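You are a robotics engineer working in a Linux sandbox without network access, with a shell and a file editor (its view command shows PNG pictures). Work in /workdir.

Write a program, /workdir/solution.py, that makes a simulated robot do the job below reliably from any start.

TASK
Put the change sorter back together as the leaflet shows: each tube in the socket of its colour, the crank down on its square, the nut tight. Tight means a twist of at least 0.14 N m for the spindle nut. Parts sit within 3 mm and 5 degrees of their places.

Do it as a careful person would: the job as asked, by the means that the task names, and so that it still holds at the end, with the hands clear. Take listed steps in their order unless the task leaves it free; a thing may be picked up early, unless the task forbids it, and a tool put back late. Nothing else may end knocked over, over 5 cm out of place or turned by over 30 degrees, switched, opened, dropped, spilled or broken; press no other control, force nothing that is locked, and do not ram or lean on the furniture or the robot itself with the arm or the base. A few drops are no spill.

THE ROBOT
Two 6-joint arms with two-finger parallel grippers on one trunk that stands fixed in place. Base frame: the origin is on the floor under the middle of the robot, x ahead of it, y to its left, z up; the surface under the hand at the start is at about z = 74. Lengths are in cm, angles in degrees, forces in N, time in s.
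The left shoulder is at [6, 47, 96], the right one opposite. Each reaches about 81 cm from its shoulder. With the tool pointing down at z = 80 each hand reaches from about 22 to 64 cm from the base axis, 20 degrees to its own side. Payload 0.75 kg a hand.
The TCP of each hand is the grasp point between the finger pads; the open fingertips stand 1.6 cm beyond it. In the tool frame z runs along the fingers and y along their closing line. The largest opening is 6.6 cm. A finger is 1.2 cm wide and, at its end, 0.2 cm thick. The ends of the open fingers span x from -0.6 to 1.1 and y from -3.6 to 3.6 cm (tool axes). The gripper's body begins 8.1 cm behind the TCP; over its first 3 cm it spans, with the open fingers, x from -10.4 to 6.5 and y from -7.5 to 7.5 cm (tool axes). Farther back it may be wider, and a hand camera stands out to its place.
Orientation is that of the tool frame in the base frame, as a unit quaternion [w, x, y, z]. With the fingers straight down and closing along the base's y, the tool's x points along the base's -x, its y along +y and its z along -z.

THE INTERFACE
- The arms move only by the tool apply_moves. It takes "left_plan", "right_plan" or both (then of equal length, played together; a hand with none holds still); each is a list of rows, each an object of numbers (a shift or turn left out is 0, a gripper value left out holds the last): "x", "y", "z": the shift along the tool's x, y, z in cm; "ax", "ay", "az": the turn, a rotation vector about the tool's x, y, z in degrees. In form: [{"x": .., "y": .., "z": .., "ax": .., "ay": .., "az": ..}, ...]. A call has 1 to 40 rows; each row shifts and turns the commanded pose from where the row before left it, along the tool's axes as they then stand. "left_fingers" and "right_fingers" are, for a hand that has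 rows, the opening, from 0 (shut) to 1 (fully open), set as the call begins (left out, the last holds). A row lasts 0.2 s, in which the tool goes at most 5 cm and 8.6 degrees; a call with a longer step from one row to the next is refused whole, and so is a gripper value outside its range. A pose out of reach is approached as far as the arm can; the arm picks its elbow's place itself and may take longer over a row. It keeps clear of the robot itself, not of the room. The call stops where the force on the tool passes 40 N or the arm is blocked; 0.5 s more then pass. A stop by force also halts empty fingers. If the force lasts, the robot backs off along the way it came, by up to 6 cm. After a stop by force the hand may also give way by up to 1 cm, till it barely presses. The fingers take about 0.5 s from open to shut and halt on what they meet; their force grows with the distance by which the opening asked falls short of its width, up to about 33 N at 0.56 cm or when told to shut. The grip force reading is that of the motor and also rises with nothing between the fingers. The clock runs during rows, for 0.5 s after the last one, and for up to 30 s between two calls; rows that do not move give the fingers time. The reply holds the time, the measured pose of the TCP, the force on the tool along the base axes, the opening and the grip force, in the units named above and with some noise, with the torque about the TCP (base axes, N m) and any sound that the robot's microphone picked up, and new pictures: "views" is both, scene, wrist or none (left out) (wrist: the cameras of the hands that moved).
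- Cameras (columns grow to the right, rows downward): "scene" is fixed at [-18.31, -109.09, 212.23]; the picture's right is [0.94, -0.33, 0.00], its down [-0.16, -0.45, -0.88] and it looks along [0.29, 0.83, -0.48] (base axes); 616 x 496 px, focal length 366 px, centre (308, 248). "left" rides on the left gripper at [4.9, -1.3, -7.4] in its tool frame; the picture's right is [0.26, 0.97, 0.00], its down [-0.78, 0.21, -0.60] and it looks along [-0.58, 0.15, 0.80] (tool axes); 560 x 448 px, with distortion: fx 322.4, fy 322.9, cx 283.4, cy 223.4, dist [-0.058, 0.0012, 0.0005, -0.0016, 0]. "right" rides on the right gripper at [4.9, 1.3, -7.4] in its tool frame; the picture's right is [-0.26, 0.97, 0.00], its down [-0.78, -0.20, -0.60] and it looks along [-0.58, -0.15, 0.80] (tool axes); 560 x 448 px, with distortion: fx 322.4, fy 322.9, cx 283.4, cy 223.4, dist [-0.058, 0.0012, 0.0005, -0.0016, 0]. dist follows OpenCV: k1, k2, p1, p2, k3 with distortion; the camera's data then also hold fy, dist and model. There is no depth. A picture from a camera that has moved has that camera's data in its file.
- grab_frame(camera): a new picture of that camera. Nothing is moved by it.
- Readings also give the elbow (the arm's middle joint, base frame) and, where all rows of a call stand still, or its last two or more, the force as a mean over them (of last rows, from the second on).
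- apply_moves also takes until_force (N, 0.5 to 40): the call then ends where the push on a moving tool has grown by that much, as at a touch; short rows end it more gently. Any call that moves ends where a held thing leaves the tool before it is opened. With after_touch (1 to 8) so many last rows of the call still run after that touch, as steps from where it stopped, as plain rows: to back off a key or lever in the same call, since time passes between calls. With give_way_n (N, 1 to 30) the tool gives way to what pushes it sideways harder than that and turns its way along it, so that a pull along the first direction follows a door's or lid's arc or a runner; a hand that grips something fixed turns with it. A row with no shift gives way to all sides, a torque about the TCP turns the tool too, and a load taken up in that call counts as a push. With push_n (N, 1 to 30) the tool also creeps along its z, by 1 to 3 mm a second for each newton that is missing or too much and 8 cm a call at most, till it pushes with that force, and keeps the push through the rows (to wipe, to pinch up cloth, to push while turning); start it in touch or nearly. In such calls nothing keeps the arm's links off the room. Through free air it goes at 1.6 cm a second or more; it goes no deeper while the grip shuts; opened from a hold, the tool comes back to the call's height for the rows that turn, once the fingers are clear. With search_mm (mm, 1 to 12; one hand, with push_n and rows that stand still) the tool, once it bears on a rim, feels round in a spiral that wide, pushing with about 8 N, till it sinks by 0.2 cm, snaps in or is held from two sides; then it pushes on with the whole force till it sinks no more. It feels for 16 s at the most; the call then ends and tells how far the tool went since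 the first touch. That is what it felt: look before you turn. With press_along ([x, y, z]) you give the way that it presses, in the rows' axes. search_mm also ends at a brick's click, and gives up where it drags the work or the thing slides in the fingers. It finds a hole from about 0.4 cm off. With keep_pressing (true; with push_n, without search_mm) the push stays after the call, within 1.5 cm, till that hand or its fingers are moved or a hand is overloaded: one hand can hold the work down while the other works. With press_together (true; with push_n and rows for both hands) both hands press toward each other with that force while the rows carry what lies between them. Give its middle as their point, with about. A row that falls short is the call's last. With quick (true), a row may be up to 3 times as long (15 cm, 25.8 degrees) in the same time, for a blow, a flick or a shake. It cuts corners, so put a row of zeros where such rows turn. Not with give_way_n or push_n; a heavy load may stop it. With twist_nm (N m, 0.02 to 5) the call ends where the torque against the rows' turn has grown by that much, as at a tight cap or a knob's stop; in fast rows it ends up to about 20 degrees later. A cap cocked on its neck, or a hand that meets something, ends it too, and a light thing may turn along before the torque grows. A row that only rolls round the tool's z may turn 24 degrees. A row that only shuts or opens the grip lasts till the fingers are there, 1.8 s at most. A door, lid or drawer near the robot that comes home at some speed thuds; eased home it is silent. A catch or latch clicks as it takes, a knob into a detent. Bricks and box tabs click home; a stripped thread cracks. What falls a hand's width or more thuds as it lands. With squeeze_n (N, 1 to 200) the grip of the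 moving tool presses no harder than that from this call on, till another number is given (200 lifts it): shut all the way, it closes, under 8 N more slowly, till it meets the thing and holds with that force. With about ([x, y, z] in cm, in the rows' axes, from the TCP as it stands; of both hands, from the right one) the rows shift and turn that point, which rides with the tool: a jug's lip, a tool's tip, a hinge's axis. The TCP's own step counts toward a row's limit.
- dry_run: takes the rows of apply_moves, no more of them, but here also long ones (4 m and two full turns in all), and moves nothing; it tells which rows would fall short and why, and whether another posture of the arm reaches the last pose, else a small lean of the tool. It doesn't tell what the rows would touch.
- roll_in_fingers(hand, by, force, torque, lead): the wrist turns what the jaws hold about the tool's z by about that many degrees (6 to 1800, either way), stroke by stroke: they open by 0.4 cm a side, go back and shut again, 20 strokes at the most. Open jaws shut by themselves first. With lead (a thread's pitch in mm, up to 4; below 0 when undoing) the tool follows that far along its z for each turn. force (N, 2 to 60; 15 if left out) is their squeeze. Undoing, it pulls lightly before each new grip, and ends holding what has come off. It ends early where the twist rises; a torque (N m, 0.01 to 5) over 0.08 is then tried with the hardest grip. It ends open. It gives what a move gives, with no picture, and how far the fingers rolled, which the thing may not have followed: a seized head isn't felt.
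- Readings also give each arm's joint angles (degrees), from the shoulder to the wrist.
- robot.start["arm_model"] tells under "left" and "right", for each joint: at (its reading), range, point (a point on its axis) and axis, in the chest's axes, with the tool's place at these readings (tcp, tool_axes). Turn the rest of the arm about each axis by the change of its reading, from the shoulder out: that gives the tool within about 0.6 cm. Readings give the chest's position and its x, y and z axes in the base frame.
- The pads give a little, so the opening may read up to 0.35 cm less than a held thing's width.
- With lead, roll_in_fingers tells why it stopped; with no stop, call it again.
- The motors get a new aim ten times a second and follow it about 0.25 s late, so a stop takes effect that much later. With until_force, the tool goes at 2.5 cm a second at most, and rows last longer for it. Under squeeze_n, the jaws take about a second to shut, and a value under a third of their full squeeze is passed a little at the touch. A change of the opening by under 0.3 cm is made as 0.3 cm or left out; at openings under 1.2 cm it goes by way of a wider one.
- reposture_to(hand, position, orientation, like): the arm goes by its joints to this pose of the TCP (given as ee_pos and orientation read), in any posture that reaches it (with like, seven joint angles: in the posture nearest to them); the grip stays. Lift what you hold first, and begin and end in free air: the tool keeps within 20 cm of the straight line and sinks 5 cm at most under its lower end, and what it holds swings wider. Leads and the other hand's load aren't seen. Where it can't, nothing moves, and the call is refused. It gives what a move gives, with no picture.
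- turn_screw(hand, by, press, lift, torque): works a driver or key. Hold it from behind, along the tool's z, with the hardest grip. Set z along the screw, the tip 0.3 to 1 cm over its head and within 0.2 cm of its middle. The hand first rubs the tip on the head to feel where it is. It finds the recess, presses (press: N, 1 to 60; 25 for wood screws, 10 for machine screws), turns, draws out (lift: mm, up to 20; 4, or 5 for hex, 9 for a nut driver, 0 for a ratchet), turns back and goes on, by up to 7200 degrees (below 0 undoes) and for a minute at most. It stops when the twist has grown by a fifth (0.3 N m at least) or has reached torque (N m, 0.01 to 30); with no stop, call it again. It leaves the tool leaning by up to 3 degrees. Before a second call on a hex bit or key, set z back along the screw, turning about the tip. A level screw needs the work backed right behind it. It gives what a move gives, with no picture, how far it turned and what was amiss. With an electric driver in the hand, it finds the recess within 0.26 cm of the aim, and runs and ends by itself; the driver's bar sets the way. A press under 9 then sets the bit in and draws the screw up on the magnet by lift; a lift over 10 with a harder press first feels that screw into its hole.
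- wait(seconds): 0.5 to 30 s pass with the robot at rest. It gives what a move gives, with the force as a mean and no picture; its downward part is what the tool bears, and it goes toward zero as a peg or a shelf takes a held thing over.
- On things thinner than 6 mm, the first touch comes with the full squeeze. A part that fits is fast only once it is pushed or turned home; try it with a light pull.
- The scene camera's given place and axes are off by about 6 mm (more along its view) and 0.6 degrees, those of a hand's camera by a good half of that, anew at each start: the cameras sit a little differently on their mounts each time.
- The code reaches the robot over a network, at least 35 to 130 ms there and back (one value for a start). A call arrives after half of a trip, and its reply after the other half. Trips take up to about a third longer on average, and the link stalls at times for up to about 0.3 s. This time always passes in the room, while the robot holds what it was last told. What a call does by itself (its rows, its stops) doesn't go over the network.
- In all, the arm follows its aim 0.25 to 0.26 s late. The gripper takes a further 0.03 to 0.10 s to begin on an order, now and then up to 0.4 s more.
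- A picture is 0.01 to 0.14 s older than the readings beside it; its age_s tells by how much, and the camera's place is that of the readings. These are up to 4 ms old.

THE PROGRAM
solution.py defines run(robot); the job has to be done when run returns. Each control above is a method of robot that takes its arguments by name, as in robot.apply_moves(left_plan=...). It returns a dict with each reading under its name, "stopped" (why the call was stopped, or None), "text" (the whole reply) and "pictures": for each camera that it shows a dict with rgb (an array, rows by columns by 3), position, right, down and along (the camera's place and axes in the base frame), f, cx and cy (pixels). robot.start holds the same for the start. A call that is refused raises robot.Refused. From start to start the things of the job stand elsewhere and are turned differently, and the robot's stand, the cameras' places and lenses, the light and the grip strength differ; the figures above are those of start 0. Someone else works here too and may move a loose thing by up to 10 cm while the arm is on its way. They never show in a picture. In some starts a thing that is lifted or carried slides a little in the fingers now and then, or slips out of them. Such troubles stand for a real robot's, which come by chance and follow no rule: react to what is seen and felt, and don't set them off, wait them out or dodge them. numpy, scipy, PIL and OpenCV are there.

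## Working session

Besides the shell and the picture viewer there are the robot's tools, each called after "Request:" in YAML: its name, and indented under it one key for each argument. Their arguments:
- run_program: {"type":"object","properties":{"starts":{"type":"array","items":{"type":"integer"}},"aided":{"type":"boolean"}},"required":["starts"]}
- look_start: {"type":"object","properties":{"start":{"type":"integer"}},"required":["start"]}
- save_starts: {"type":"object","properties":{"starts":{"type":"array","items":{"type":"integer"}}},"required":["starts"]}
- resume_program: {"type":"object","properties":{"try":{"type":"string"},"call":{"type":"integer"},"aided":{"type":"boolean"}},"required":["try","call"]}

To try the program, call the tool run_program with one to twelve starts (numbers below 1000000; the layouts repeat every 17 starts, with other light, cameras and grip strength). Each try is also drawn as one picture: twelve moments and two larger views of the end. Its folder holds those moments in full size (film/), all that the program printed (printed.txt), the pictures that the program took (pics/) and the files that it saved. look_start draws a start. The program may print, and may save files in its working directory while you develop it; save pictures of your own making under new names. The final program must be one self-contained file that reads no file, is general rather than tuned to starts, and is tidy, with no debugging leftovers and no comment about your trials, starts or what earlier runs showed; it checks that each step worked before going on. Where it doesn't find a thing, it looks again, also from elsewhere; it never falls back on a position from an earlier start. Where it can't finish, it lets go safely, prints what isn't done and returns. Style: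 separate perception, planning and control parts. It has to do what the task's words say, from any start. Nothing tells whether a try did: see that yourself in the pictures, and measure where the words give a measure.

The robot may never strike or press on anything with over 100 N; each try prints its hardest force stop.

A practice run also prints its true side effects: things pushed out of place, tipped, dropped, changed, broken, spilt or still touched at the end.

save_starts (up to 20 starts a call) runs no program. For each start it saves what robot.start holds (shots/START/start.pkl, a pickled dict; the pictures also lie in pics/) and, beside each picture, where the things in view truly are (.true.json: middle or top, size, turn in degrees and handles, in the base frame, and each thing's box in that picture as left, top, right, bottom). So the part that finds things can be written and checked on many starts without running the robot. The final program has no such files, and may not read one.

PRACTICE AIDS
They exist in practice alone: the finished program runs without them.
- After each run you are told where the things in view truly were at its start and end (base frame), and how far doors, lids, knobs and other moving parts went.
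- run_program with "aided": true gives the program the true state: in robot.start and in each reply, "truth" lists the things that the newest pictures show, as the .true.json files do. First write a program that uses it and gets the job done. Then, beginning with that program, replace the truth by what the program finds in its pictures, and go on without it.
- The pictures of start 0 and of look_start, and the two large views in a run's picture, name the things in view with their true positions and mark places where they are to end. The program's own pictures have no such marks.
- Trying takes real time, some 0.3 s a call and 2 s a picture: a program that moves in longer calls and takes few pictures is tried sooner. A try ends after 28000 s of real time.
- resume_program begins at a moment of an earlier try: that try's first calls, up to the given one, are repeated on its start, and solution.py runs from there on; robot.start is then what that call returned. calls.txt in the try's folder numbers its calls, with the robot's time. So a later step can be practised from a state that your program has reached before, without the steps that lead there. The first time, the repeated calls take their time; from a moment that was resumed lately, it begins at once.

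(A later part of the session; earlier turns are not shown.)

```bash
cd /workdir && cat src/c_robot.py src/d_perception.py
```

```text
# =============================================================================
# Model of the robot
# =============================================================================

HANDS = ('left', 'right')
OTHER_HAND = {'left': 'right', 'right': 'left'}
SIDE = {'left': 1, 'right': -1}
SHOULDER = {'left': np.array([6, 47, 96.0]), 'right': np.array([6, -47, 96.0])}
ELBOW_OFFSET, LINK_LENGTH, HAND_LENGTH = 5.955, 30.0, 19.975
UPPER_ARM, KINK = np.hypot(ELBOW_OFFSET, LINK_LENGTH), np.arctan2(ELBOW_OFFSET, LINK_LENGTH)
JOINT_AXES = 'zyyzyz'
LINKS = [shift(), shift(ELBOW_OFFSET, 0, LINK_LENGTH), shift(z=LINK_LENGTH),
         shift(), shift(), shift(z=HAND_LENGTH)]
# The working range keeps away from the joint stops and the singular postures.
JOINT_LOW = np.array([-110, -70, 25, -120, 8, -170.0])
JOINT_HIGH = np.array([110, 70, 150, 120, 123, 170.0])
# Torque, in N cm, that bends each joint by a degree.
JOINT_STIFFNESS = np.array([140, 140, 140, 35, 35, 35])
FULL_OPENING = 6.6
CAMERA_MOUNT = {'left': twist_pose([4.8351, -1.3047, -7.3153, -0.5433, -0.4182, 1.2638]),
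                'right': twist_pose([4.8365, 1.3097, -7.4198, -0.4483, -0.5821, 1.7600])}

# Sections of a finger: z, then the spans in x and, from the pad outward, in y.
FINGER_SECTIONS = np.array([[1.62, -0.26, 0.74, 0.00, 0.15], [-3.5, -2.10, 1.80, 0.50, 2.47],
                            [-4.4, -2.50, 2.60, 0.55, 2.55], [-5.1, -2.70, 2.65, 0.55, 2.55],
                            [-7.3, -2.00, 1.90, 0.55, 2.55]])
# Balls that cover the gripper's body and the wrist: x, y, z, radius.
BODY_BALLS = np.array(
    [(x, y, -8.6, 1.8) for x in (-1.1, 1.5) for y in np.linspace(-6.4, 6.4, 7)]
    + [(x, y, z, 1.7) for x, z in ((5.4, -8.0), (4.0, -9.5)) for y in (-1.4, 1.4)]
    + [(x, y, -11.7, 2.7) for x in (-9.7, -7.2, -4.7) for y in (-1.0, 1.0)]
    + [(-0.7, 0, -12.0, 3.6), (0, 0, -16.0, 4.0), (0, 0, -20.0, 4.2)])
# The plate that both arms stand on.
PLINTH = Shape(9, Box((-30, 18.5), (-70, 70), (70, 82.5), BLACK))


def joint_margin(joints):
    """Degrees left to the nearest end of the working range."""
    return np.minimum(joints - JOINT_LOW, JOINT_HIGH - joints).min(-1)


def spare_reach(joints):
    """How much farther from the shoulder the wrist can go."""
    def reach(elbow):
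        return (UPPER_ARM + LINK_LENGTH) * np.cos((np.radians(elbow) - KINK) / 2)

    return reach(JOINT_LOW[2]) - reach(joints[..., 2])


def joint_loads(joints):
    """Lever of the arm's weight at each joint, as a share of its greatest."""
    q = np.radians(np.moveaxis(joints, -1, 0))
    upper, fore = np.sin(q[1] + 0.2), np.sin(q[1] + q[2])
    reach = np.cos(q[1] + q[2]) * np.cos(q[3]) * np.sin(q[4]) + fore * np.cos(q[4])
    roll = -fore * np.sin(q[3]) * np.sin(q[4])
    pitch = fore * np.cos(q[3]) * np.cos(q[4]) + np.cos(q[1] + q[2]) * np.sin(q[4])
    return np.stack([0 * fore, 0.55 * upper + 0.38 * fore + 0.07 * reach,
                     0.85 * fore + 0.15 * reach, roll, pitch, 0 * fore], -1)


def finger_corners(opening, levels):
    """Corners of both fingers' sections at these levels, as finger x level x corner x 3."""
    z, *spans = FINGER_SECTIONS[::-1].T
    x_low, x_high, y_low, y_high = (np.interp(levels, z, span) for span in spans)
    corners = np.array([[x, y + opening / 2, levels]
                        for x in (x_low, (x_low + x_high) / 2, x_high) for y in (y_low, y_high)])
    corners = corners.transpose(2, 0, 1)
    return np.stack([corners, corners * [1, -1, 1]])


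def hand_balls(opening, coarse=False):
    """Balls, in the tool's axes, that cover the whole hand."""
    if coarse:
        return np.vstack([np.c_[finger_corners(opening, np.array([0.8, -2, -5])).mean(2).reshape(-1, 3), [0.9, 1.8, 2.5] * 2],
                          BODY_BALLS])
    tips = finger_corners(opening, np.r_[1.62:-3:-0.65, -3.5:-7.5:-0.9]).reshape(-1, 3)
    return np.vstack([np.c_[tips, np.interp(-tips[:, 2], [-1.6, 1, 5], [0, 0.05, 0.4])], BODY_BALLS])


def joint_twists(frames):
    """Twist of the tool, in base axes, for one degree of each joint."""
    axes = [frame[:3, 'xyz'.index(axis)] for frame, axis in zip(frames, JOINT_AXES)]
    points = [frame[:3, 3] for frame in frames]
    return np.radians(np.c_[np.cross(points, axes), axes].T)


class Linkage:
    """Relates an arm's joint readings to the poses of its links."""

    def __init__(self, hand):
        self.hand = hand
        # By joint: a fixed offset, a give in proportion to its load, and a passing flex.
        self.errors = np.zeros((3, 6))

    def _error(self, joints):
        offsets, give, flex = self.errors
        return offsets + give * joint_loads(joints) + flex

    def chain(self, joints):
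        """Frames of the six joints, and the tool's pose."""
        frames, pose = [], shift(*SHOULDER[self.hand])
        for axis, angle, link in zip(JOINT_AXES, np.moveaxis(joints + self._error(joints), -1, 0), LINKS):
            frames.append(pose @ turn(axis, angle))
            pose = frames[-1] @ link
        return frames, pose

    def tool(self, joints):
        return self.chain(joints)[1]

    def solve(self, pose, least_elbow=0):
        """Joint angles that come nearest to a pose, or to each of an array of poses."""
        wrist = pose[..., :3, 3] - HAND_LENGTH * pose[..., :3, 2] - SHOULDER[self.hand]
        cosine = ((wrist ** 2).sum(-1) - UPPER_ARM ** 2 - LINK_LENGTH ** 2) / (2 * UPPER_ARM * LINK_LENGTH)
        bend = np.maximum(np.arccos(np.clip(cosine, -1, 1)), np.radians(least_elbow) - KINK)
        waist = np.degrees(np.arctan2(wrist[..., 1], wrist[..., 0]))
        shoulder = np.degrees(np.arctan2(np.hypot(wrist[..., 0], wrist[..., 1]), wrist[..., 2]) - KINK
                              - np.arctan2(LINK_LENGTH * np.sin(bend), UPPER_ARM + LINK_LENGTH * np.cos(bend)))
        elbow = np.degrees(bend + KINK)
        rest = turn('y', -shoulder - elbow) @ turn('z', -waist) @ pose
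        angles = np.stack([waist, shoulder, elbow, np.degrees(np.arctan2(rest[..., 1, 2], rest[..., 0, 2])),
                           lean_of(rest), np.degrees(np.arctan2(rest[..., 2, 1], -rest[..., 2, 0]))], -1)
        return angles - self._error(angles - self.errors[0])

    def stretch(self, joints):
        """The way of the joints, as a unit vector, that takes the wrist straight away from the shoulder."""
        frames = self.chain(joints)[0]
        outward = unit(frames[3][:3, 3] - SHOULDER[self.hand])
        return unit(np.linalg.lstsq(joint_twists(frames), np.r_[outward, 0, 0, 0], rcond=None)[0])

    def balls(self, joints, carried):
        """Centres and radii of balls on the arm's links and of those that the tool carries."""
        frames, tool = self.chain(joints)
        shoulder, elbow, wrist = (frames[i][..., None, :3, 3] for i in (1, 2, 3))
        share = np.linspace(0, 1, 7)[:-1, None]
        centres = [transform(tool, carried[:, :3]), elbow + share * (wrist - elbow),
                   shoulder + share[3:] * (elbow - shoulder)]
        return np.concatenate(centres, -2), np.r_[carried[:, 3], np.full(9, 4.0)]

    def bend(self, joints, point):
        """Degrees by which each joint has to be led ahead to press down with 1 N at a point."""
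        twists = np.degrees(joint_twists(self.chain(joints)[0]))
        return -(twists[2] + np.cross(twists[3:].T, point)[:, 2]) / JOINT_STIFFNESS

    def line(self, start, goal, step, angle_step):
        """Joint angles in a straight line to the goal, so close that the tool moves a step at most."""
        tools = self.tool(np.linspace(start, goal, 9))
        moves = [gap(a, b) for a, b in zip(tools, tools[1:])]
        count = int(8 * (np.max(moves, 0) / [step, angle_step]).max()) + 1
        return np.linspace(start, goal, count + 1)[1:]


def read_joints(hand, reply):
    """Joint angles that best fit all of a reply's rounded readings."""
    waist, shoulder, _, elbow, roll, pitch, spin = reply[hand + '_joint angles']
    sign = -SIDE[hand]
    joints = np.array([sign * waist, shoulder, elbow, sign * roll, pitch, sign * spin])
    frames, tool = Linkage(hand).chain(joints)
    twists = joint_twists(frames)
    rows, misses = [np.eye(6) / 0.04], [np.zeros(6)]
    for key, point, used, spread in (('_ee_pos', tool[:3, 3], 6, 0.01),
                                     ('_elbow', frames[2][:3, 3], 2, 0.04)):
        motion = twists[:3] + np.cross(twists[3:].T, point).T
        rows.append(motion * (np.arange(6) < used) / spread)
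        misses.append((reply[hand + key] - point) / spread)
    return joints + np.linalg.lstsq(np.vstack(rows), np.concatenate(misses), rcond=None)[0]



# =============================================================================
# Perception: pictures, and outlines fitted to them
# =============================================================================

# Spans of hue (degrees), saturation and brightness, against the table as grey of brightness 1.
COLOUR_SPANS = {TEAL: ((120, 185), (0.08, 0.5), (0.12, 1.2)),
                GREEN: ((100, 145), (0.13, 1.0), (0.12, 1.4)),
                RED: ((-12, 12), (0.25, 1.0), (0.15, 2.2)),
                BLUE: ((206, 258), (0.2, 1.0), (0.1, 1.6)),
                ORANGE: ((14, 28), (0.38, 1.0), (0.18, 2.2)),
                YELLOW: ((43, 58), (0.28, 1.0), (0.45, 2.4)),
                CREAM: ((32, 60), (0.09, 0.32), (0.45, 1.9)),
                BLACK: ((-60, 300), (0.0, 0.3), (0.0, 0.58)),
                BRASS: ((34, 60), (0.34, 1.0), (0.3, 2.4)),
                WOOD: ((26, 35), (0.27, 0.62), (0.5, 1.8))}

# The visible points of an outline: in the body's axes, and in the picture with their normals.
Trace = namedtuple('Trace', 'points pixels normals weights colours shown')
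# pose: the body in the camera's frame; information and gradient: what the picture tells about
# a twist of it; shown: the share of the outline in view; edges, colours: the shares that match.
Sighting = namedtuple('Sighting', 'pose information gradient shown edges colours')


class Lens:
    """Projection of a hand camera."""

    def __init__(self, data):
        self.focal = np.array([data['f'], data.get('fy', data['f'])])
        self.centre = np.array([data['cx'], data['cy']])
        self.distortion = np.array(data.get('dist', np.zeros(5)), float)
        self.size = np.array(data['rgb'].shape[1::-1])

    def project(self, points):
        x, y = np.moveaxis(points[..., :2] / np.maximum(points[..., 2:], 0.3), -1, 0)
        k1, k2, p1, p2, k3 = self.distortion
        r = np.minimum(x * x + y * y, 2.5)
        gain = 1 + r * (k1 + r * (k2 + r * k3))
        bent = np.stack([x * gain + 2 * p1 * x * y + p2 * (r + 2 * x * x),
                         y * gain + 2 * p2 * x * y + p1 * (r + 2 * y * y)], -1)
        return bent * self.focal + self.centre

    def rays(self, pixels):
        matrix = np.r_[np.c_[np.diag(self.focal), self.centre], [[0, 0, 1]]]
        flat = cv2.undistortPoints(np.reshape(pixels, (-1, 1, 2)).astype(float), matrix, self.distortion)
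        return np.c_[flat[:, 0], np.ones(len(flat))]

    def sees(self, points, cover, border=4):
        """Which of the points, in the camera's axes, are in the picture and before its cover."""
        pixels = self.project(points)
        inside = (points[..., 2] > 2) & ((pixels > border) & (pixels < self.size - 1 - border)).all(-1)
        columns, rows = np.moveaxis(np.where(inside[..., None], pixels, 0).astype(int), -1, 0)
        return inside & (points[..., 2] < cover[rows, columns])

    def cover(self, hands, margin, balls=()):
        """Depth of the robot at each pixel, from its hands (pose, opening) and balls (centre, radius)."""
        patches = []
        for tool, opening in hands:
            for finger in transform(tool, finger_corners(opening, np.linspace(1.62, -7.3, 15))):
                patches += list(np.concatenate([finger[1:], finger[:-1]], 1))
        circle = turn('z', np.arange(0, 360, 30))[:, :2, 0]
        for centre, radius in balls:
            across = unit(np.cross(centre, [0, 1, 0]))
            patches.append(centre + radius * circle @ [across, np.cross(unit(centre), across)])
        patches = [points for points in patches if unit(points)[:, 2].max() > 0.55]
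        depth = np.full(self.size[::-1], np.inf, np.float32)
        for points in sorted(patches, key=lambda points: -points[:, 2].mean()):
            cv2.fillConvexPoly(depth, cv2.convexHull(self.project(points).astype(np.int32)),
                               points[:, 2].mean())
        return cv2.erode(depth, np.ones((2 * margin + 1,) * 2, np.uint8))


def sample(image, pixels):
    return cv2.remap(image, pixels.astype(np.float32), None, cv2.INTER_LINEAR,
                     borderMode=cv2.BORDER_REPLICATE)


def slopes(image):
    return [cv2.Sobel(image, cv2.CV_32F, *order, scale=1 / 8) for order in ((1, 0), (0, 1))]


def edge_worth(slope, level):
    """How surely, from 0 to 1, a slope of colour at this brightness is an edge."""
    contrast = (slope / (0.02 + 0.05 * level)) ** 2
    return contrast / (contrast + 2)


class Picture:
    """A hand camera's picture, scaled to the table's colour."""

    def __init__(self, hand, lens, rgb, white, cover):
        self.hand, self.lens, self.cover = hand, lens, cover
        self.image = cv2.GaussianBlur(rgb / white, (0, 0), 0.6).astype(np.float32)
        across, down = slopes(self.image)
        xx, xy, yy = (cv2.transform(a * b, np.ones((1, 3))) for a, b in
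                      ((across, across), (across, down), (down, down)))
        worth = edge_worth(np.sqrt(xx + yy), cv2.cvtColor(self.image, cv2.COLOR_RGB2GRAY)) / (xx + yy + 1e-9)
        # Twice an edge's direction, as a vector, so that crossing edges cancel out.
        self.edge_field = cv2.GaussianBlur(cv2.merge([(xx - yy) * worth, 2 * xy * worth]), (0, 0), 1.5)
        self.hsv = cv2.cvtColor(cv2.GaussianBlur(self.image, (0, 0), 0.7), cv2.COLOR_RGB2HSV)
        self.hsv[..., 0] = (self.hsv[..., 0] + 60) % 360 - 60
        self._masks, self._borders = {}, {}

    def mask(self, colour):
        if colour not in self._masks:
            low, high = np.array(COLOUR_SPANS[colour], float).T
            self._masks[colour] = (cv2.inRange(self.hsv, low, high) > 0).astype(np.float32)
        return self._masks[colour]

    def border_field(self, colour):
        """Vectors that point out of the patches of a colour, about 1 long at their borders."""
        if colour not in self._borders:
            self._borders[colour] = -6.0 * cv2.merge(slopes(cv2.GaussianBlur(self.mask(colour), (0, 0), 2.5)))
        return self._borders[colour]

    def blobs(self, colour, least_area):
        """Middles and areas of the patches of a colour, largest first."""
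        mask = (self.mask(colour) * np.isinf(self.cover)).astype(np.uint8)
        mask = cv2.morphologyEx(mask, cv2.MORPH_CLOSE, np.ones((3, 3), np.uint8))
        _, _, stats, middles = cv2.connectedComponentsWithStats(mask)
        order = [i for i in 1 + np.argsort(-stats[1:, 4]) if stats[i, 4] >= least_area]
        return middles[order], stats[order, 4]


def trace(shape, pose, picture, others=()):
    """The outline of a body at a pose in the camera's frame, less what the other bodies hide."""
    lens, eye = picture.lens, inverse(pose)[:3, 3]
    outline = shape.outline(eye)
    seen = np.flatnonzero(~shape.hides(outline.probes, eye))
    whole = len(seen)
    seen = seen[lens.sees(transform(pose, outline.points[seen]), picture.cover)]
    for other, other_pose in others:
        local = transform(inverse(other_pose) @ pose, np.vstack([outline.probes[seen], eye]))
        seen = seen[~other.hides(local[:-1], local[-1])]
    points, tangents, outward, rim, colours, _ = (column[seen] for column in outline)
    placed = transform(pose, points)
    pixels = lens.project(placed)
    along, out = (100 * (lens.project(transform(pose, points + 0.01 * way)) - pixels)
                  for way in (tangents, outward))
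    normals = unit(along) @ [[0, 1], [-1, 0]]
    normals *= np.where((out * normals).sum(1, keepdims=True) < 0, -1, 1)
    kept = np.linalg.norm(along, axis=1) * placed[:, 2] > 0.25 * lens.focal[0]
    weights = np.where(rim, 1.0, 0.4) * np.where(colours == GLASS, 0.3, 1.0)
    columns = points, pixels, normals, weights, np.where(rim, colours, ANY)
    return Trace(*(column[kept] for column in columns), len(seen) / max(whole, 1))


def pixel_slopes(lens, pose, points):
    """How the pixels of a body's points move with a twist of its pose (n x 2 x 6)."""
    placed = transform(pose, points)
    pixels = lens.project(placed)
    shifts = np.stack([1e3 * (lens.project(placed + 1e-3 * axis) - pixels) for axis in pose[:3, :3].T], -1)
    return np.concatenate([shifts, np.cross(points[:, None], shifts)], -1)


def seek_outline(shape, pose, spread, picture, others, random):
    """The pose, within its covariance, whose outline lies best on the picture; and its score."""
    found = trace(shape, pose, picture, others)
    if len(found.points) < 8:
        return pose, -np.inf
    points, pixels, normals, weights, colours = (column[::len(found.points) // 110 + 1] for column in found[:5])
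    motion = pixel_slopes(picture.lens, pose, points)
    doubled = np.c_[normals[:, 0] ** 2 - normals[:, 1] ** 2, 2 * normals.prod(1)]
    root = np.linalg.cholesky(spread)
    best, width = np.zeros(6), 1.3 * np.eye(6)
    for count in (900, 300, 200, 200):
        draws = np.vstack([best, best + random.standard_normal((count, 6)) @ width.T])
        moved = pixels + (draws @ (motion @ root).reshape(-1, 6).T).reshape(len(draws), -1, 2)
        match = np.einsum('kni,ni->kn', sample(picture.edge_field, moved), doubled)
        for colour in set(colours) & set(COLOUR_SPANS):
            chosen = colours == colour
            match[:, chosen] += np.einsum('kni,ni->kn', sample(picture.border_field(colour), moved[:, chosen]),
                                          normals[chosen])
        scores = match @ weights / weights.sum() - 0.004 * (draws ** 2).sum(1)
        order = np.argsort(-scores)
        best, leaders = draws[order[0]], draws[order[:24]]
        width = np.linalg.cholesky(0.6 * np.cov(leaders.T) + 0.05 * width @ width.T)
    return pose @ twist_pose(root @ best), scores.max() * found.shown ** 0.5


def edge_candidates(picture, found, reach):
    """Offsets and worths of the edges that cross each point's normal."""
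    steps = np.arange(-reach - 1, reach + 1.01, 0.5)
    lines = found.pixels[:, None] + steps[:, None] * found.normals[:, None]
    sideways = (found.normals @ [[0, 1], [-1, 0]])[:, None]
    profile = sum(sample(picture.image, lines + aside * sideways) for aside in (-1.2, 0, 1.2)) / 3
    slope = np.linalg.norm(profile[:, 2:] - profile[:, :-2], axis=2)
    before, here, after = slope[:, :-2], slope[:, 1:-1], slope[:, 2:]
    fine = np.clip(0.25 * (before - after) / np.minimum(before - 2 * here + after, -1e-9), -0.3, 0.3)
    peaks = (here >= before) & (here > after)
    return steps[2:-2] + fine, peaks * edge_worth(here, profile[:, 2:-2].mean(2))


def fit_outline(shape, pose, expected, spread, picture, others, reaches=(6, 3)):
    """Draws a pose onto the picture's edges, held to the expected one by its covariance."""
    prior = np.linalg.inv(spread)
    for reach in reaches:
        found = trace(shape, pose, picture, others)
        if len(found.points) < 8:
            return None
        offsets, worths = edge_candidates(picture, found, reach)
        motion = np.einsum('ni,nij->nj', found.normals, pixel_slopes(picture.lens, pose, found.points))
        strain, step = pose_twist(inverse(expected) @ pose), np.zeros(6)
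        rows = np.arange(len(motion))
        for scale in np.repeat(np.maximum(reach * np.array([0.5, 0.35, 0.25, 0.2]), 0.6), 2):
            misses = offsets - (motion @ step)[:, None]
            chosen = (worths / (1 + (misses / scale) ** 2)).argmax(1)
            miss, worth = misses[rows, chosen], found.weights * worths[rows, chosen]
            weighted = motion.T * worth / (1 + (miss / scale) ** 2) ** 2 / max(1, scale ** 2)
            information = weighted @ motion
            step += np.linalg.solve(information + prior, weighted @ miss - prior @ (strain + step))
        pose = pose @ twist_pose(step)
    inside = found.pixels + ((motion @ step - 2.0)[:, None] * found.normals)
    matches = [sample(picture.mask(colour), inside[None, found.colours == colour])[0]
               for colour in set(found.colours) & set(COLOUR_SPANS)]
    return Sighting(pose, information, prior @ (strain + step), found.shown,
                    (worth / (1 + miss ** 2)).sum() / found.weights.sum(),
                    np.concatenate(matches).mean() if matches else 0.6)


class Fingers:
    """The edges by which a hand's own camera sees its fingers."""

    # Two ends, measured from the pad, the span between them that is used, and the way out.
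    EDGES = [((0.735, 0.146, 1.626), (1.769, 2.475, -3.5), (0.03, 0.65, 16), (1, 1, 0)),
             ((0.735, 0, 1.626), (-0.259, 0, 1.597), (0.2, 0.8, 6), (0, -1, 0.2)),
             ((-0.259, 0, 1.597), (-2.448, 0.609, -4.5), (0.04, 0.8, 16), (0, -1, 0))]

    def __init__(self, opening):
        self.rows = []
        for (first, last, span, outward), side in product(self.EDGES, ([1, 1, 1], [1, -1, 1])):
            way = np.subtract(last, first)
            self.rows += [np.array([np.add(first, [0, opening / 2, 0]) + share * way, unit(way), outward]) * side
                          for share in np.linspace(*span)]

    def outline(self, eye):
        points, tangents, outward = np.swapaxes(self.rows, 0, 1)
        return Outline(points, tangents, outward, np.ones(len(points), bool), np.full(len(points), BLACK), points)

    def hides(self, points, eye):
        return np.zeros(len(points), bool)
```

```bash
cd /workdir && cat src/d_world.py
```

```text
# =============================================================================
# Perception: where the hands and the parts truly are
# =============================================================================

TABLE_LEVEL = 74.0
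WORK_AREA = np.array([[16, -56], [86, 62]])
TABLE_SPOTS = np.array([(x, y, 0) for x in np.arange(19, 83, 3.0) for y in np.arange(-52, 58, 3.0)])


def covariance(lengths, angles):
    """Covariance of a twist with these standard deviations."""
    return np.diag(np.r_[np.broadcast_to(lengths, 3), np.radians(np.broadcast_to(angles, 3))] ** 2)


def on_table(length, angle, pose=np.eye(4)):
    """Covariance of a part at this pose that may slide and turn on the table."""
    tilt = 3 if has_fallen(pose) else 0.05
    carry = np.kron(np.eye(2), pose[:3, :3].T)
    return carry @ covariance((length, length, tilt / 20), (tilt, tilt, angle)) @ carry.T


def upright(pose):
    """The pose stood upright at z = 0."""
    return shift(*pose[:2, 3]) @ turn('z', yaw_of(pose))


def has_fallen(pose):
    return lean_of(pose) > 50


def lying_poses(part):
    """The poses, upright first, in which a part may lie on the table."""
    return np.array([np.eye(4), *part.shape.resting(part.falls)])


class World:
    """A Kalman filter over the errors of both arms and the poses of the parts.

    Each pose is kept in the frame of its holder: the table, a hand or another part.
    """

    OFFSETS = np.array([1.3, 1.2, 1.1, 2.7, 2.2, 3.2])
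    GIVE = np.array([0, 0.4, 0.6, 0.3, 0.3, 0])
    FLEX = np.array([0.1, 0.1, 0.12, 0.15, 0.15, 0.15])
    FLEX_TRAVEL = 40.0
    MODEL_ERROR = covariance(0.012, 0.12)

    def __init__(self, start):
        cameras = [hand + ' camera' for hand in HANDS]
        sizes = {**dict.fromkeys(HANDS, 18), **dict.fromkeys(['table', *cameras, *PARTS], 6)}
        ends = np.cumsum(list(sizes.values()))
        self.slots = {name: slice(end - size, end) for (name, size), end in zip(sizes.items(), ends)}
        self.spread = np.zeros((ends[-1],) * 2)
        self.linkages = {hand: Linkage(hand) for hand in HANDS}
        self.holders, self.poses, self.joints, self.openings = {}, {}, {}, {}
        self.put('table', None, shift(z=TABLE_LEVEL), covariance((0, 0, 0.3), 0))
        for hand, camera in zip(HANDS, cameras):
            self.put(camera, hand, CAMERA_MOUNT[hand], covariance(0.25, 0.4))
            self.joints[hand] = read_joints(hand, start)
            self._block(hand)[:] = np.diag(np.r_[self.OFFSETS, self.GIVE, self.FLEX] ** 2)
        self.read(start)

    def _block(self, name):
        return self.spread[self.slots[name], self.slots[name]]

    def _map(self, name, rows):
        """Makes the errors of one name this linear function of all the errors."""
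        change = np.eye(len(self.spread))
        change[self.slots[name]] = rows
        self.spread = change @ self.spread @ change.T

    def read(self, reply):
        """Takes in the readings of a reply."""
        for hand in HANDS:
            joints = read_joints(hand, reply)
            kept = np.exp(-np.abs(joints - self.joints[hand]).max() / self.FLEX_TRAVEL)
            self.linkages[hand].errors[2] *= kept
            self._map(hand, np.eye(len(self.spread))[self.slots[hand]] * np.repeat([1, 1, kept], 6)[:, None])
            self._block(hand)[12:, 12:] += np.diag(self.FLEX ** 2) * (1 - kept ** 2)
            self.joints[hand], self.openings[hand] = joints, reply[hand + '_gripper_width']

    def locate(self, name):
        """A pose in the base frame, and the twist there that each of the errors gives it."""
        motion = np.zeros((6, len(self.spread)))
        if name is None:
            return np.eye(4), motion
        if name in HANDS:
            frames, pose = self.linkages[name].chain(self.joints[name])
            twists = joint_twists(frames)
            motion[:, self.slots[name]] = np.hstack([twists, twists * joint_loads(self.joints[name]), twists])
        else:
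            holder, motion = self.locate(self.holders[name])
            pose = holder @ self.poses[name]
            motion[:, self.slots[name]] = adjoint(pose)
        return pose, motion

    def between(self, frame, name):
        """A pose in the frame of another, and the twist in its own axes that each error gives it."""
        (origin, origin_motion), (pose, motion) = self.locate(frame), self.locate(name)
        return inverse(origin) @ pose, adjoint(inverse(pose)) @ (motion - origin_motion)

    def pose(self, name, frame=None):
        return self.between(frame, name)[0]

    def doubt(self, name, frame=None):
        """Covariance of a pose in the frame of another."""
        motion = self.between(frame, name)[1]
        return motion @ self.spread @ motion.T

    def knows(self, name):
        """Whether the place of a thing, and of all that holds it, is known."""
        return name is None or name in HANDS or (name in self.holders and self.knows(self.holders[name]))

    def parts(self):
        return [name for name in PARTS if self.knows(name)]

    def put(self, name, holder, pose, spread):
        self.holders[name], self.poses[name] = holder, pose
        self._map(name, 0)
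        self._block(name)[:] = spread

    def forget(self, name):
        del self.holders[name], self.poses[name]

    def loosen(self, name, spread):
        self._block(name)[:] += spread

    def play(self, name, slide, give=0.0):
        """Covariance of how a held part slides and swings on the pads, and how they give."""
        carry = adjoint(inverse(self.poses[name]) @ shift(z=0.7))
        return carry @ covariance((slide, give, slide), (10 * give, 25 * slide, 10 * give)) @ carry.T

    def hand_over(self, name, holder, spread):
        """Gives a part, where it is, to another holder."""
        self.poses[name], motion = self.between(holder, name)
        self.holders[name] = holder
        self._map(name, motion)
        self.loosen(name, spread)

    def observe(self, frame, name, pose, information, gradient=0):
        """Takes in what is known of a pose in the frame of another."""
        total, identity = np.zeros(len(self.spread)), np.eye(len(self.spread))
        for _ in range(3):
            estimate, motion = self.between(frame, name)
            pull = motion.T @ (gradient - information @ pose_twist(inverse(pose) @ estimate))
            damping = np.linalg.inv(identity + self.spread @ motion.T @ information @ motion)
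            step = damping @ (self.spread @ pull - total)
            total += step
            for hand in HANDS:
                self.linkages[hand].errors += step[self.slots[hand]].reshape(3, 6)
            for body in self.poses:
                self.poses[body] = self.poses[body] @ twist_pose(step[self.slots[body]])
        spread = damping @ self.spread
        self.spread = (spread + spread.T) / 2

    def take_in(self, hand, name, sighting):
        """Takes in a sighting by a hand's camera, trusting it no more than the models deserve."""
        share = np.linalg.inv(np.eye(6) + sighting.information @ self.MODEL_ERROR)
        self.observe(hand + ' camera', name, sighting.pose, share @ sighting.information, share @ sighting.gradient)

    def balls(self, hand):
        """Centres and radii of balls that cover an arm, without its fingers."""
        return self.linkages[hand].balls(self.joints[hand], BODY_BALLS)


def is_good(seen):
    return seen is not None and seen.edges > 0.42 and seen.colours > np.interp(seen.edges, [0.45, 0.6], [0.5, 0.25])


def is_bad(seen):
    return seen.shown > 0.55 and (seen.edges < 0.4 or (seen.edges < 0.55 and seen.colours < 0.25))


class Vision:
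    """Finds the parts in the hand cameras' pictures and keeps the world up to date."""

    def __init__(self, world, start):
        self.world = world
        self.lenses = {hand: Lens(start['pictures'][hand]) for hand in HANDS}
        self.greys = {hand: [] for hand in HANDS}
        self.misses = dict.fromkeys(PARTS, 0)
        self.last_poses = {'base': shift(45, 0, TABLE_LEVEL)}
        self.fitted = set()
        self.random = np.random.default_rng(0)
        self.log = []

    def develop(self, hand, data):
        """The picture that a hand's camera has just taken, by the table's colour in its first ones."""
        lens, rgb, greys, cover = self.lenses[hand], data['rgb'], self.greys[hand], self.cover(hand)
        if len(greys) < 5:
            spots = transform(self.world.pose('table', hand + ' camera'), TABLE_SPOTS[TABLE_SPOTS[:, 0] < 68])
            spots = spots[lens.sees(spots, cover) & (np.linalg.norm(spots, axis=1) > 25)]
            if len(spots) > 35:
                greys.append(np.median(sample(cv2.blur(rgb, (5, 5)), lens.project(spots)[None])[0], 0))
        return Picture(hand, lens, rgb, np.median(greys or rgb[np.isinf(cover)], 0), cover)

    def cover(self, hand):
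        """Depth of the robot at each pixel of a hand's camera."""
        world, camera = self.world, hand + ' camera'
        centres, radii = world.balls(OTHER_HAND[hand])
        return self.lenses[hand].cover([(world.pose(each, camera), world.openings[each]) for each in HANDS], 3,
                                       zip(transform(inverse(world.pose(camera)), centres), radii))

    def calibrate(self, picture):
        """Finds how the camera sits on its hand from the empty fingers."""
        world, hand = self.world, picture.hand
        fingers, expected = Fingers(world.openings[hand]), world.pose(hand, hand + ' camera')
        spread = world.doubt(hand, hand + ' camera') + World.MODEL_ERROR
        picture.cover = np.full_like(picture.cover, np.inf)
        pose, _ = seek_outline(fingers, expected, spread, picture, (), self.random)
        sighting = fit_outline(fingers, pose, expected, spread, picture, (), (12, 6, 3))
        if sighting and sighting.edges > 0.5:
            world.take_in(hand, hand, sighting)
        picture.cover = self.cover(hand)

    def others(self, picture, name, pose):
        """The parts that may hide some of a part at this pose, in the camera's frame."""
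        world, shape, bodies = self.world, PARTS[name].shape, []
        middle = transform(pose, shape.centre[None])[0]
        places = {other: world.pose(other, picture.hand + ' camera') for other in world.parts()}
        places.update({other: pose @ world.poses[other] for other in world.poses if world.holders[other] == name})
        for other, place in places.items():
            body = PARTS[other].shape
            centre = transform(place, body.centre[None])[0]
            nearest = middle * np.clip(centre @ middle / (middle @ middle), 0, 1)
            if other != name and np.linalg.norm(centre - nearest) < shape.radius + body.radius:
                bodies.append((body, place))
        return bodies

    def sight(self, picture, name, slack=0):
        """Fits a known part to the picture, near where it is thought to be."""
        camera, shape = picture.hand + ' camera', PARTS[name].shape
        expected = self.world.pose(name, camera)
        spread = self.world.doubt(name, camera) + 4 * World.MODEL_ERROR + slack
        others = self.others(picture, name, expected)
        pose, score = seek_outline(shape, expected, spread, picture, others, self.random)
        return fit_outline(shape, pose, expected, spread, picture, others) if np.isfinite(score) else None

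    def track(self, picture, name):
        """Follows a part; tells if it is where it should be, or None if the picture cannot tell."""
        world = self.world
        if np.linalg.norm(world.pose(name, picture.hand + ' camera')[:3, 3]) > 62:
            return None
        seen = self.sight(picture, name)
        if seen is None or seen.shown < 0.12:
            return None
        if name not in self.fitted and (seen.edges < 0.58 or not is_good(seen)):
            holder = world.holders[name]
            slack = (world.play(name, 0.3, 0.03) if holder in HANDS else
                     on_table(0.8, 6, world.poses[name]) if holder == 'table' else covariance(0.35, 5))
            loose = self.sight(picture, name, slack)
            if is_good(loose) and loose.shown > 0.3 and loose.edges > seen.edges + 0.09:
                world.loosen(name, slack)
                seen = loose
        self.log.append((picture.hand, name, seen))
        if is_good(seen):
            world.take_in(picture.hand, name, seen)
            return True
        return False if is_bad(seen) else None

    def seeds(self, picture, name, level):
        """Places at this level over the table, not yet taken, at which the picture shows a part's key colour."""
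        world, colour = self.world, PARTS[name].key[0]
        camera = world.pose(picture.hand + ' camera', 'table')
        middles, areas = picture.blobs(colour, 25)
        if not len(areas):
            return []
        rays = picture.lens.rays(middles) @ camera[:3, :3].T
        depths = (level - camera[2, 3]) / np.minimum(rays[:, 2], -1e-3)
        places = camera[:3, 3] + depths[:, None] * rays
        shares = areas * (depths / picture.lens.focal[0]) ** 2 / PARTS[name].patch
        usable = ((depths < 70) & (shares > 0.15) & (shares < 3.5)
                  & ((places[:, :2] > WORK_AREA[0]) & (places[:, :2] < WORK_AREA[1])).all(1))
        for other in world.parts():
            if other != name:
                local, shape = transform(world.pose('table', other), places), PARTS[other].shape
                usable &= ((local < shape.low - 0.3) | (local > shape.high + 0.3))[:, :2].any(1)
        return places[usable][:4]

    def guesses(self, picture, name):
        """Poses on the table near which a part may be; one that was lost may have fallen over, or not moved."""
        part, last = PARTS[name], self.last_poses.get(name)
        for rest in lying_poses(part)[:1 if last is None else None]:
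            key = transform(rest, np.array([part.key[1]]))[0]
            yaws = range(0, 360 if has_fallen(rest) else part.symmetry, 20)
            for place, yaw in product(self.seeds(picture, name, key[2]), yaws):
                yield shift(*place) @ turn('z', yaw) @ shift(*-key) @ rest
        if last is not None:
            yield upright(last)

    def discover(self, picture, name):
        """The best sighting of a part anywhere on the table."""
        part, camera = PARTS[name], picture.hand + ' camera'
        table, table_doubt = self.world.pose('table', camera), self.world.doubt('table', camera)
        key, slack, guesses = shift(*part.key[1]), part.key[2], []
        for guess in self.guesses(picture, name):
            carry, ray = adjoint(inverse(guess)), unit(inverse(table @ guess @ key)[:3, 3])
            free = carry @ table_doubt @ carry.T + on_table(30, 9, guess)
            across = (np.eye(3) - np.outer(ray, ray)) @ adjoint(inverse(key))[:3] / slack
            spread = np.linalg.inv(np.linalg.inv(free) + across.T @ across)
            others = self.others(picture, name, table @ guess)
            guesses.append((*seek_outline(part.shape, table @ guess, spread, picture, others, self.random),
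                            spread, others))
        sightings = []
        for pose, _, spread, others in sorted(guesses, key=lambda guess: -guess[1])[:3]:
            pose, _ = seek_outline(part.shape, pose, spread / 3, picture, others, self.random)
            sightings.append(fit_outline(part.shape, pose, pose, spread, picture, others))
        return max(filter(None, sightings), key=lambda seen: seen.edges * seen.colours * seen.shown ** 0.3, default=None)

    def find(self, picture, name):
        """Seeks a part anywhere on the table; tells if it was found."""
        world, seen = self.world, self.discover(picture, name)
        shown, colours = (0.4, 0.5) if name == 'base' else (0.8, 0.7)
        if not is_good(seen) or seen.shown < shown or seen.colours < colours:
            return False
        pose = world.pose(picture.hand + ' camera', 'table') @ seen.pose
        pose = min(upright(pose) @ lying_poses(PARTS[name]), key=lambda rest: gap(rest, pose)[1])
        world.put(name, 'table', pose, on_table(20, 30, pose))
        world.take_in(picture.hand, name, seen)
        if name == 'stand' and 'shield' not in world.poses:
            world.put('shield', 'stand', shift(z=STAND_FLOOR), covariance((0.3, 0.05, 0.03), (2, 0.3, 0.5)))
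        return True

    def update(self, pictures):
        """Follows the known parts and seeks the missing ones; returns the names of those seen."""
        world, verdicts = self.world, {}
        for picture in pictures:
            for name in sorted(PARTS, key=lambda name: -PARTS[name].patch):
                if world.knows(name):
                    verdicts.setdefault(name, []).append(self.track(picture, name))
                elif name not in world.poses and name != 'shield' and (name == 'base' or world.knows('base')):
                    verdicts.setdefault(name, []).append(self.find(picture, name) or None)
        for name, verdict in verdicts.items():
            self.misses[name] = 0 if any(verdict) else self.misses[name] + verdict.count(False)
        return {name for name, verdict in verdicts.items() if any(verdict)}
```

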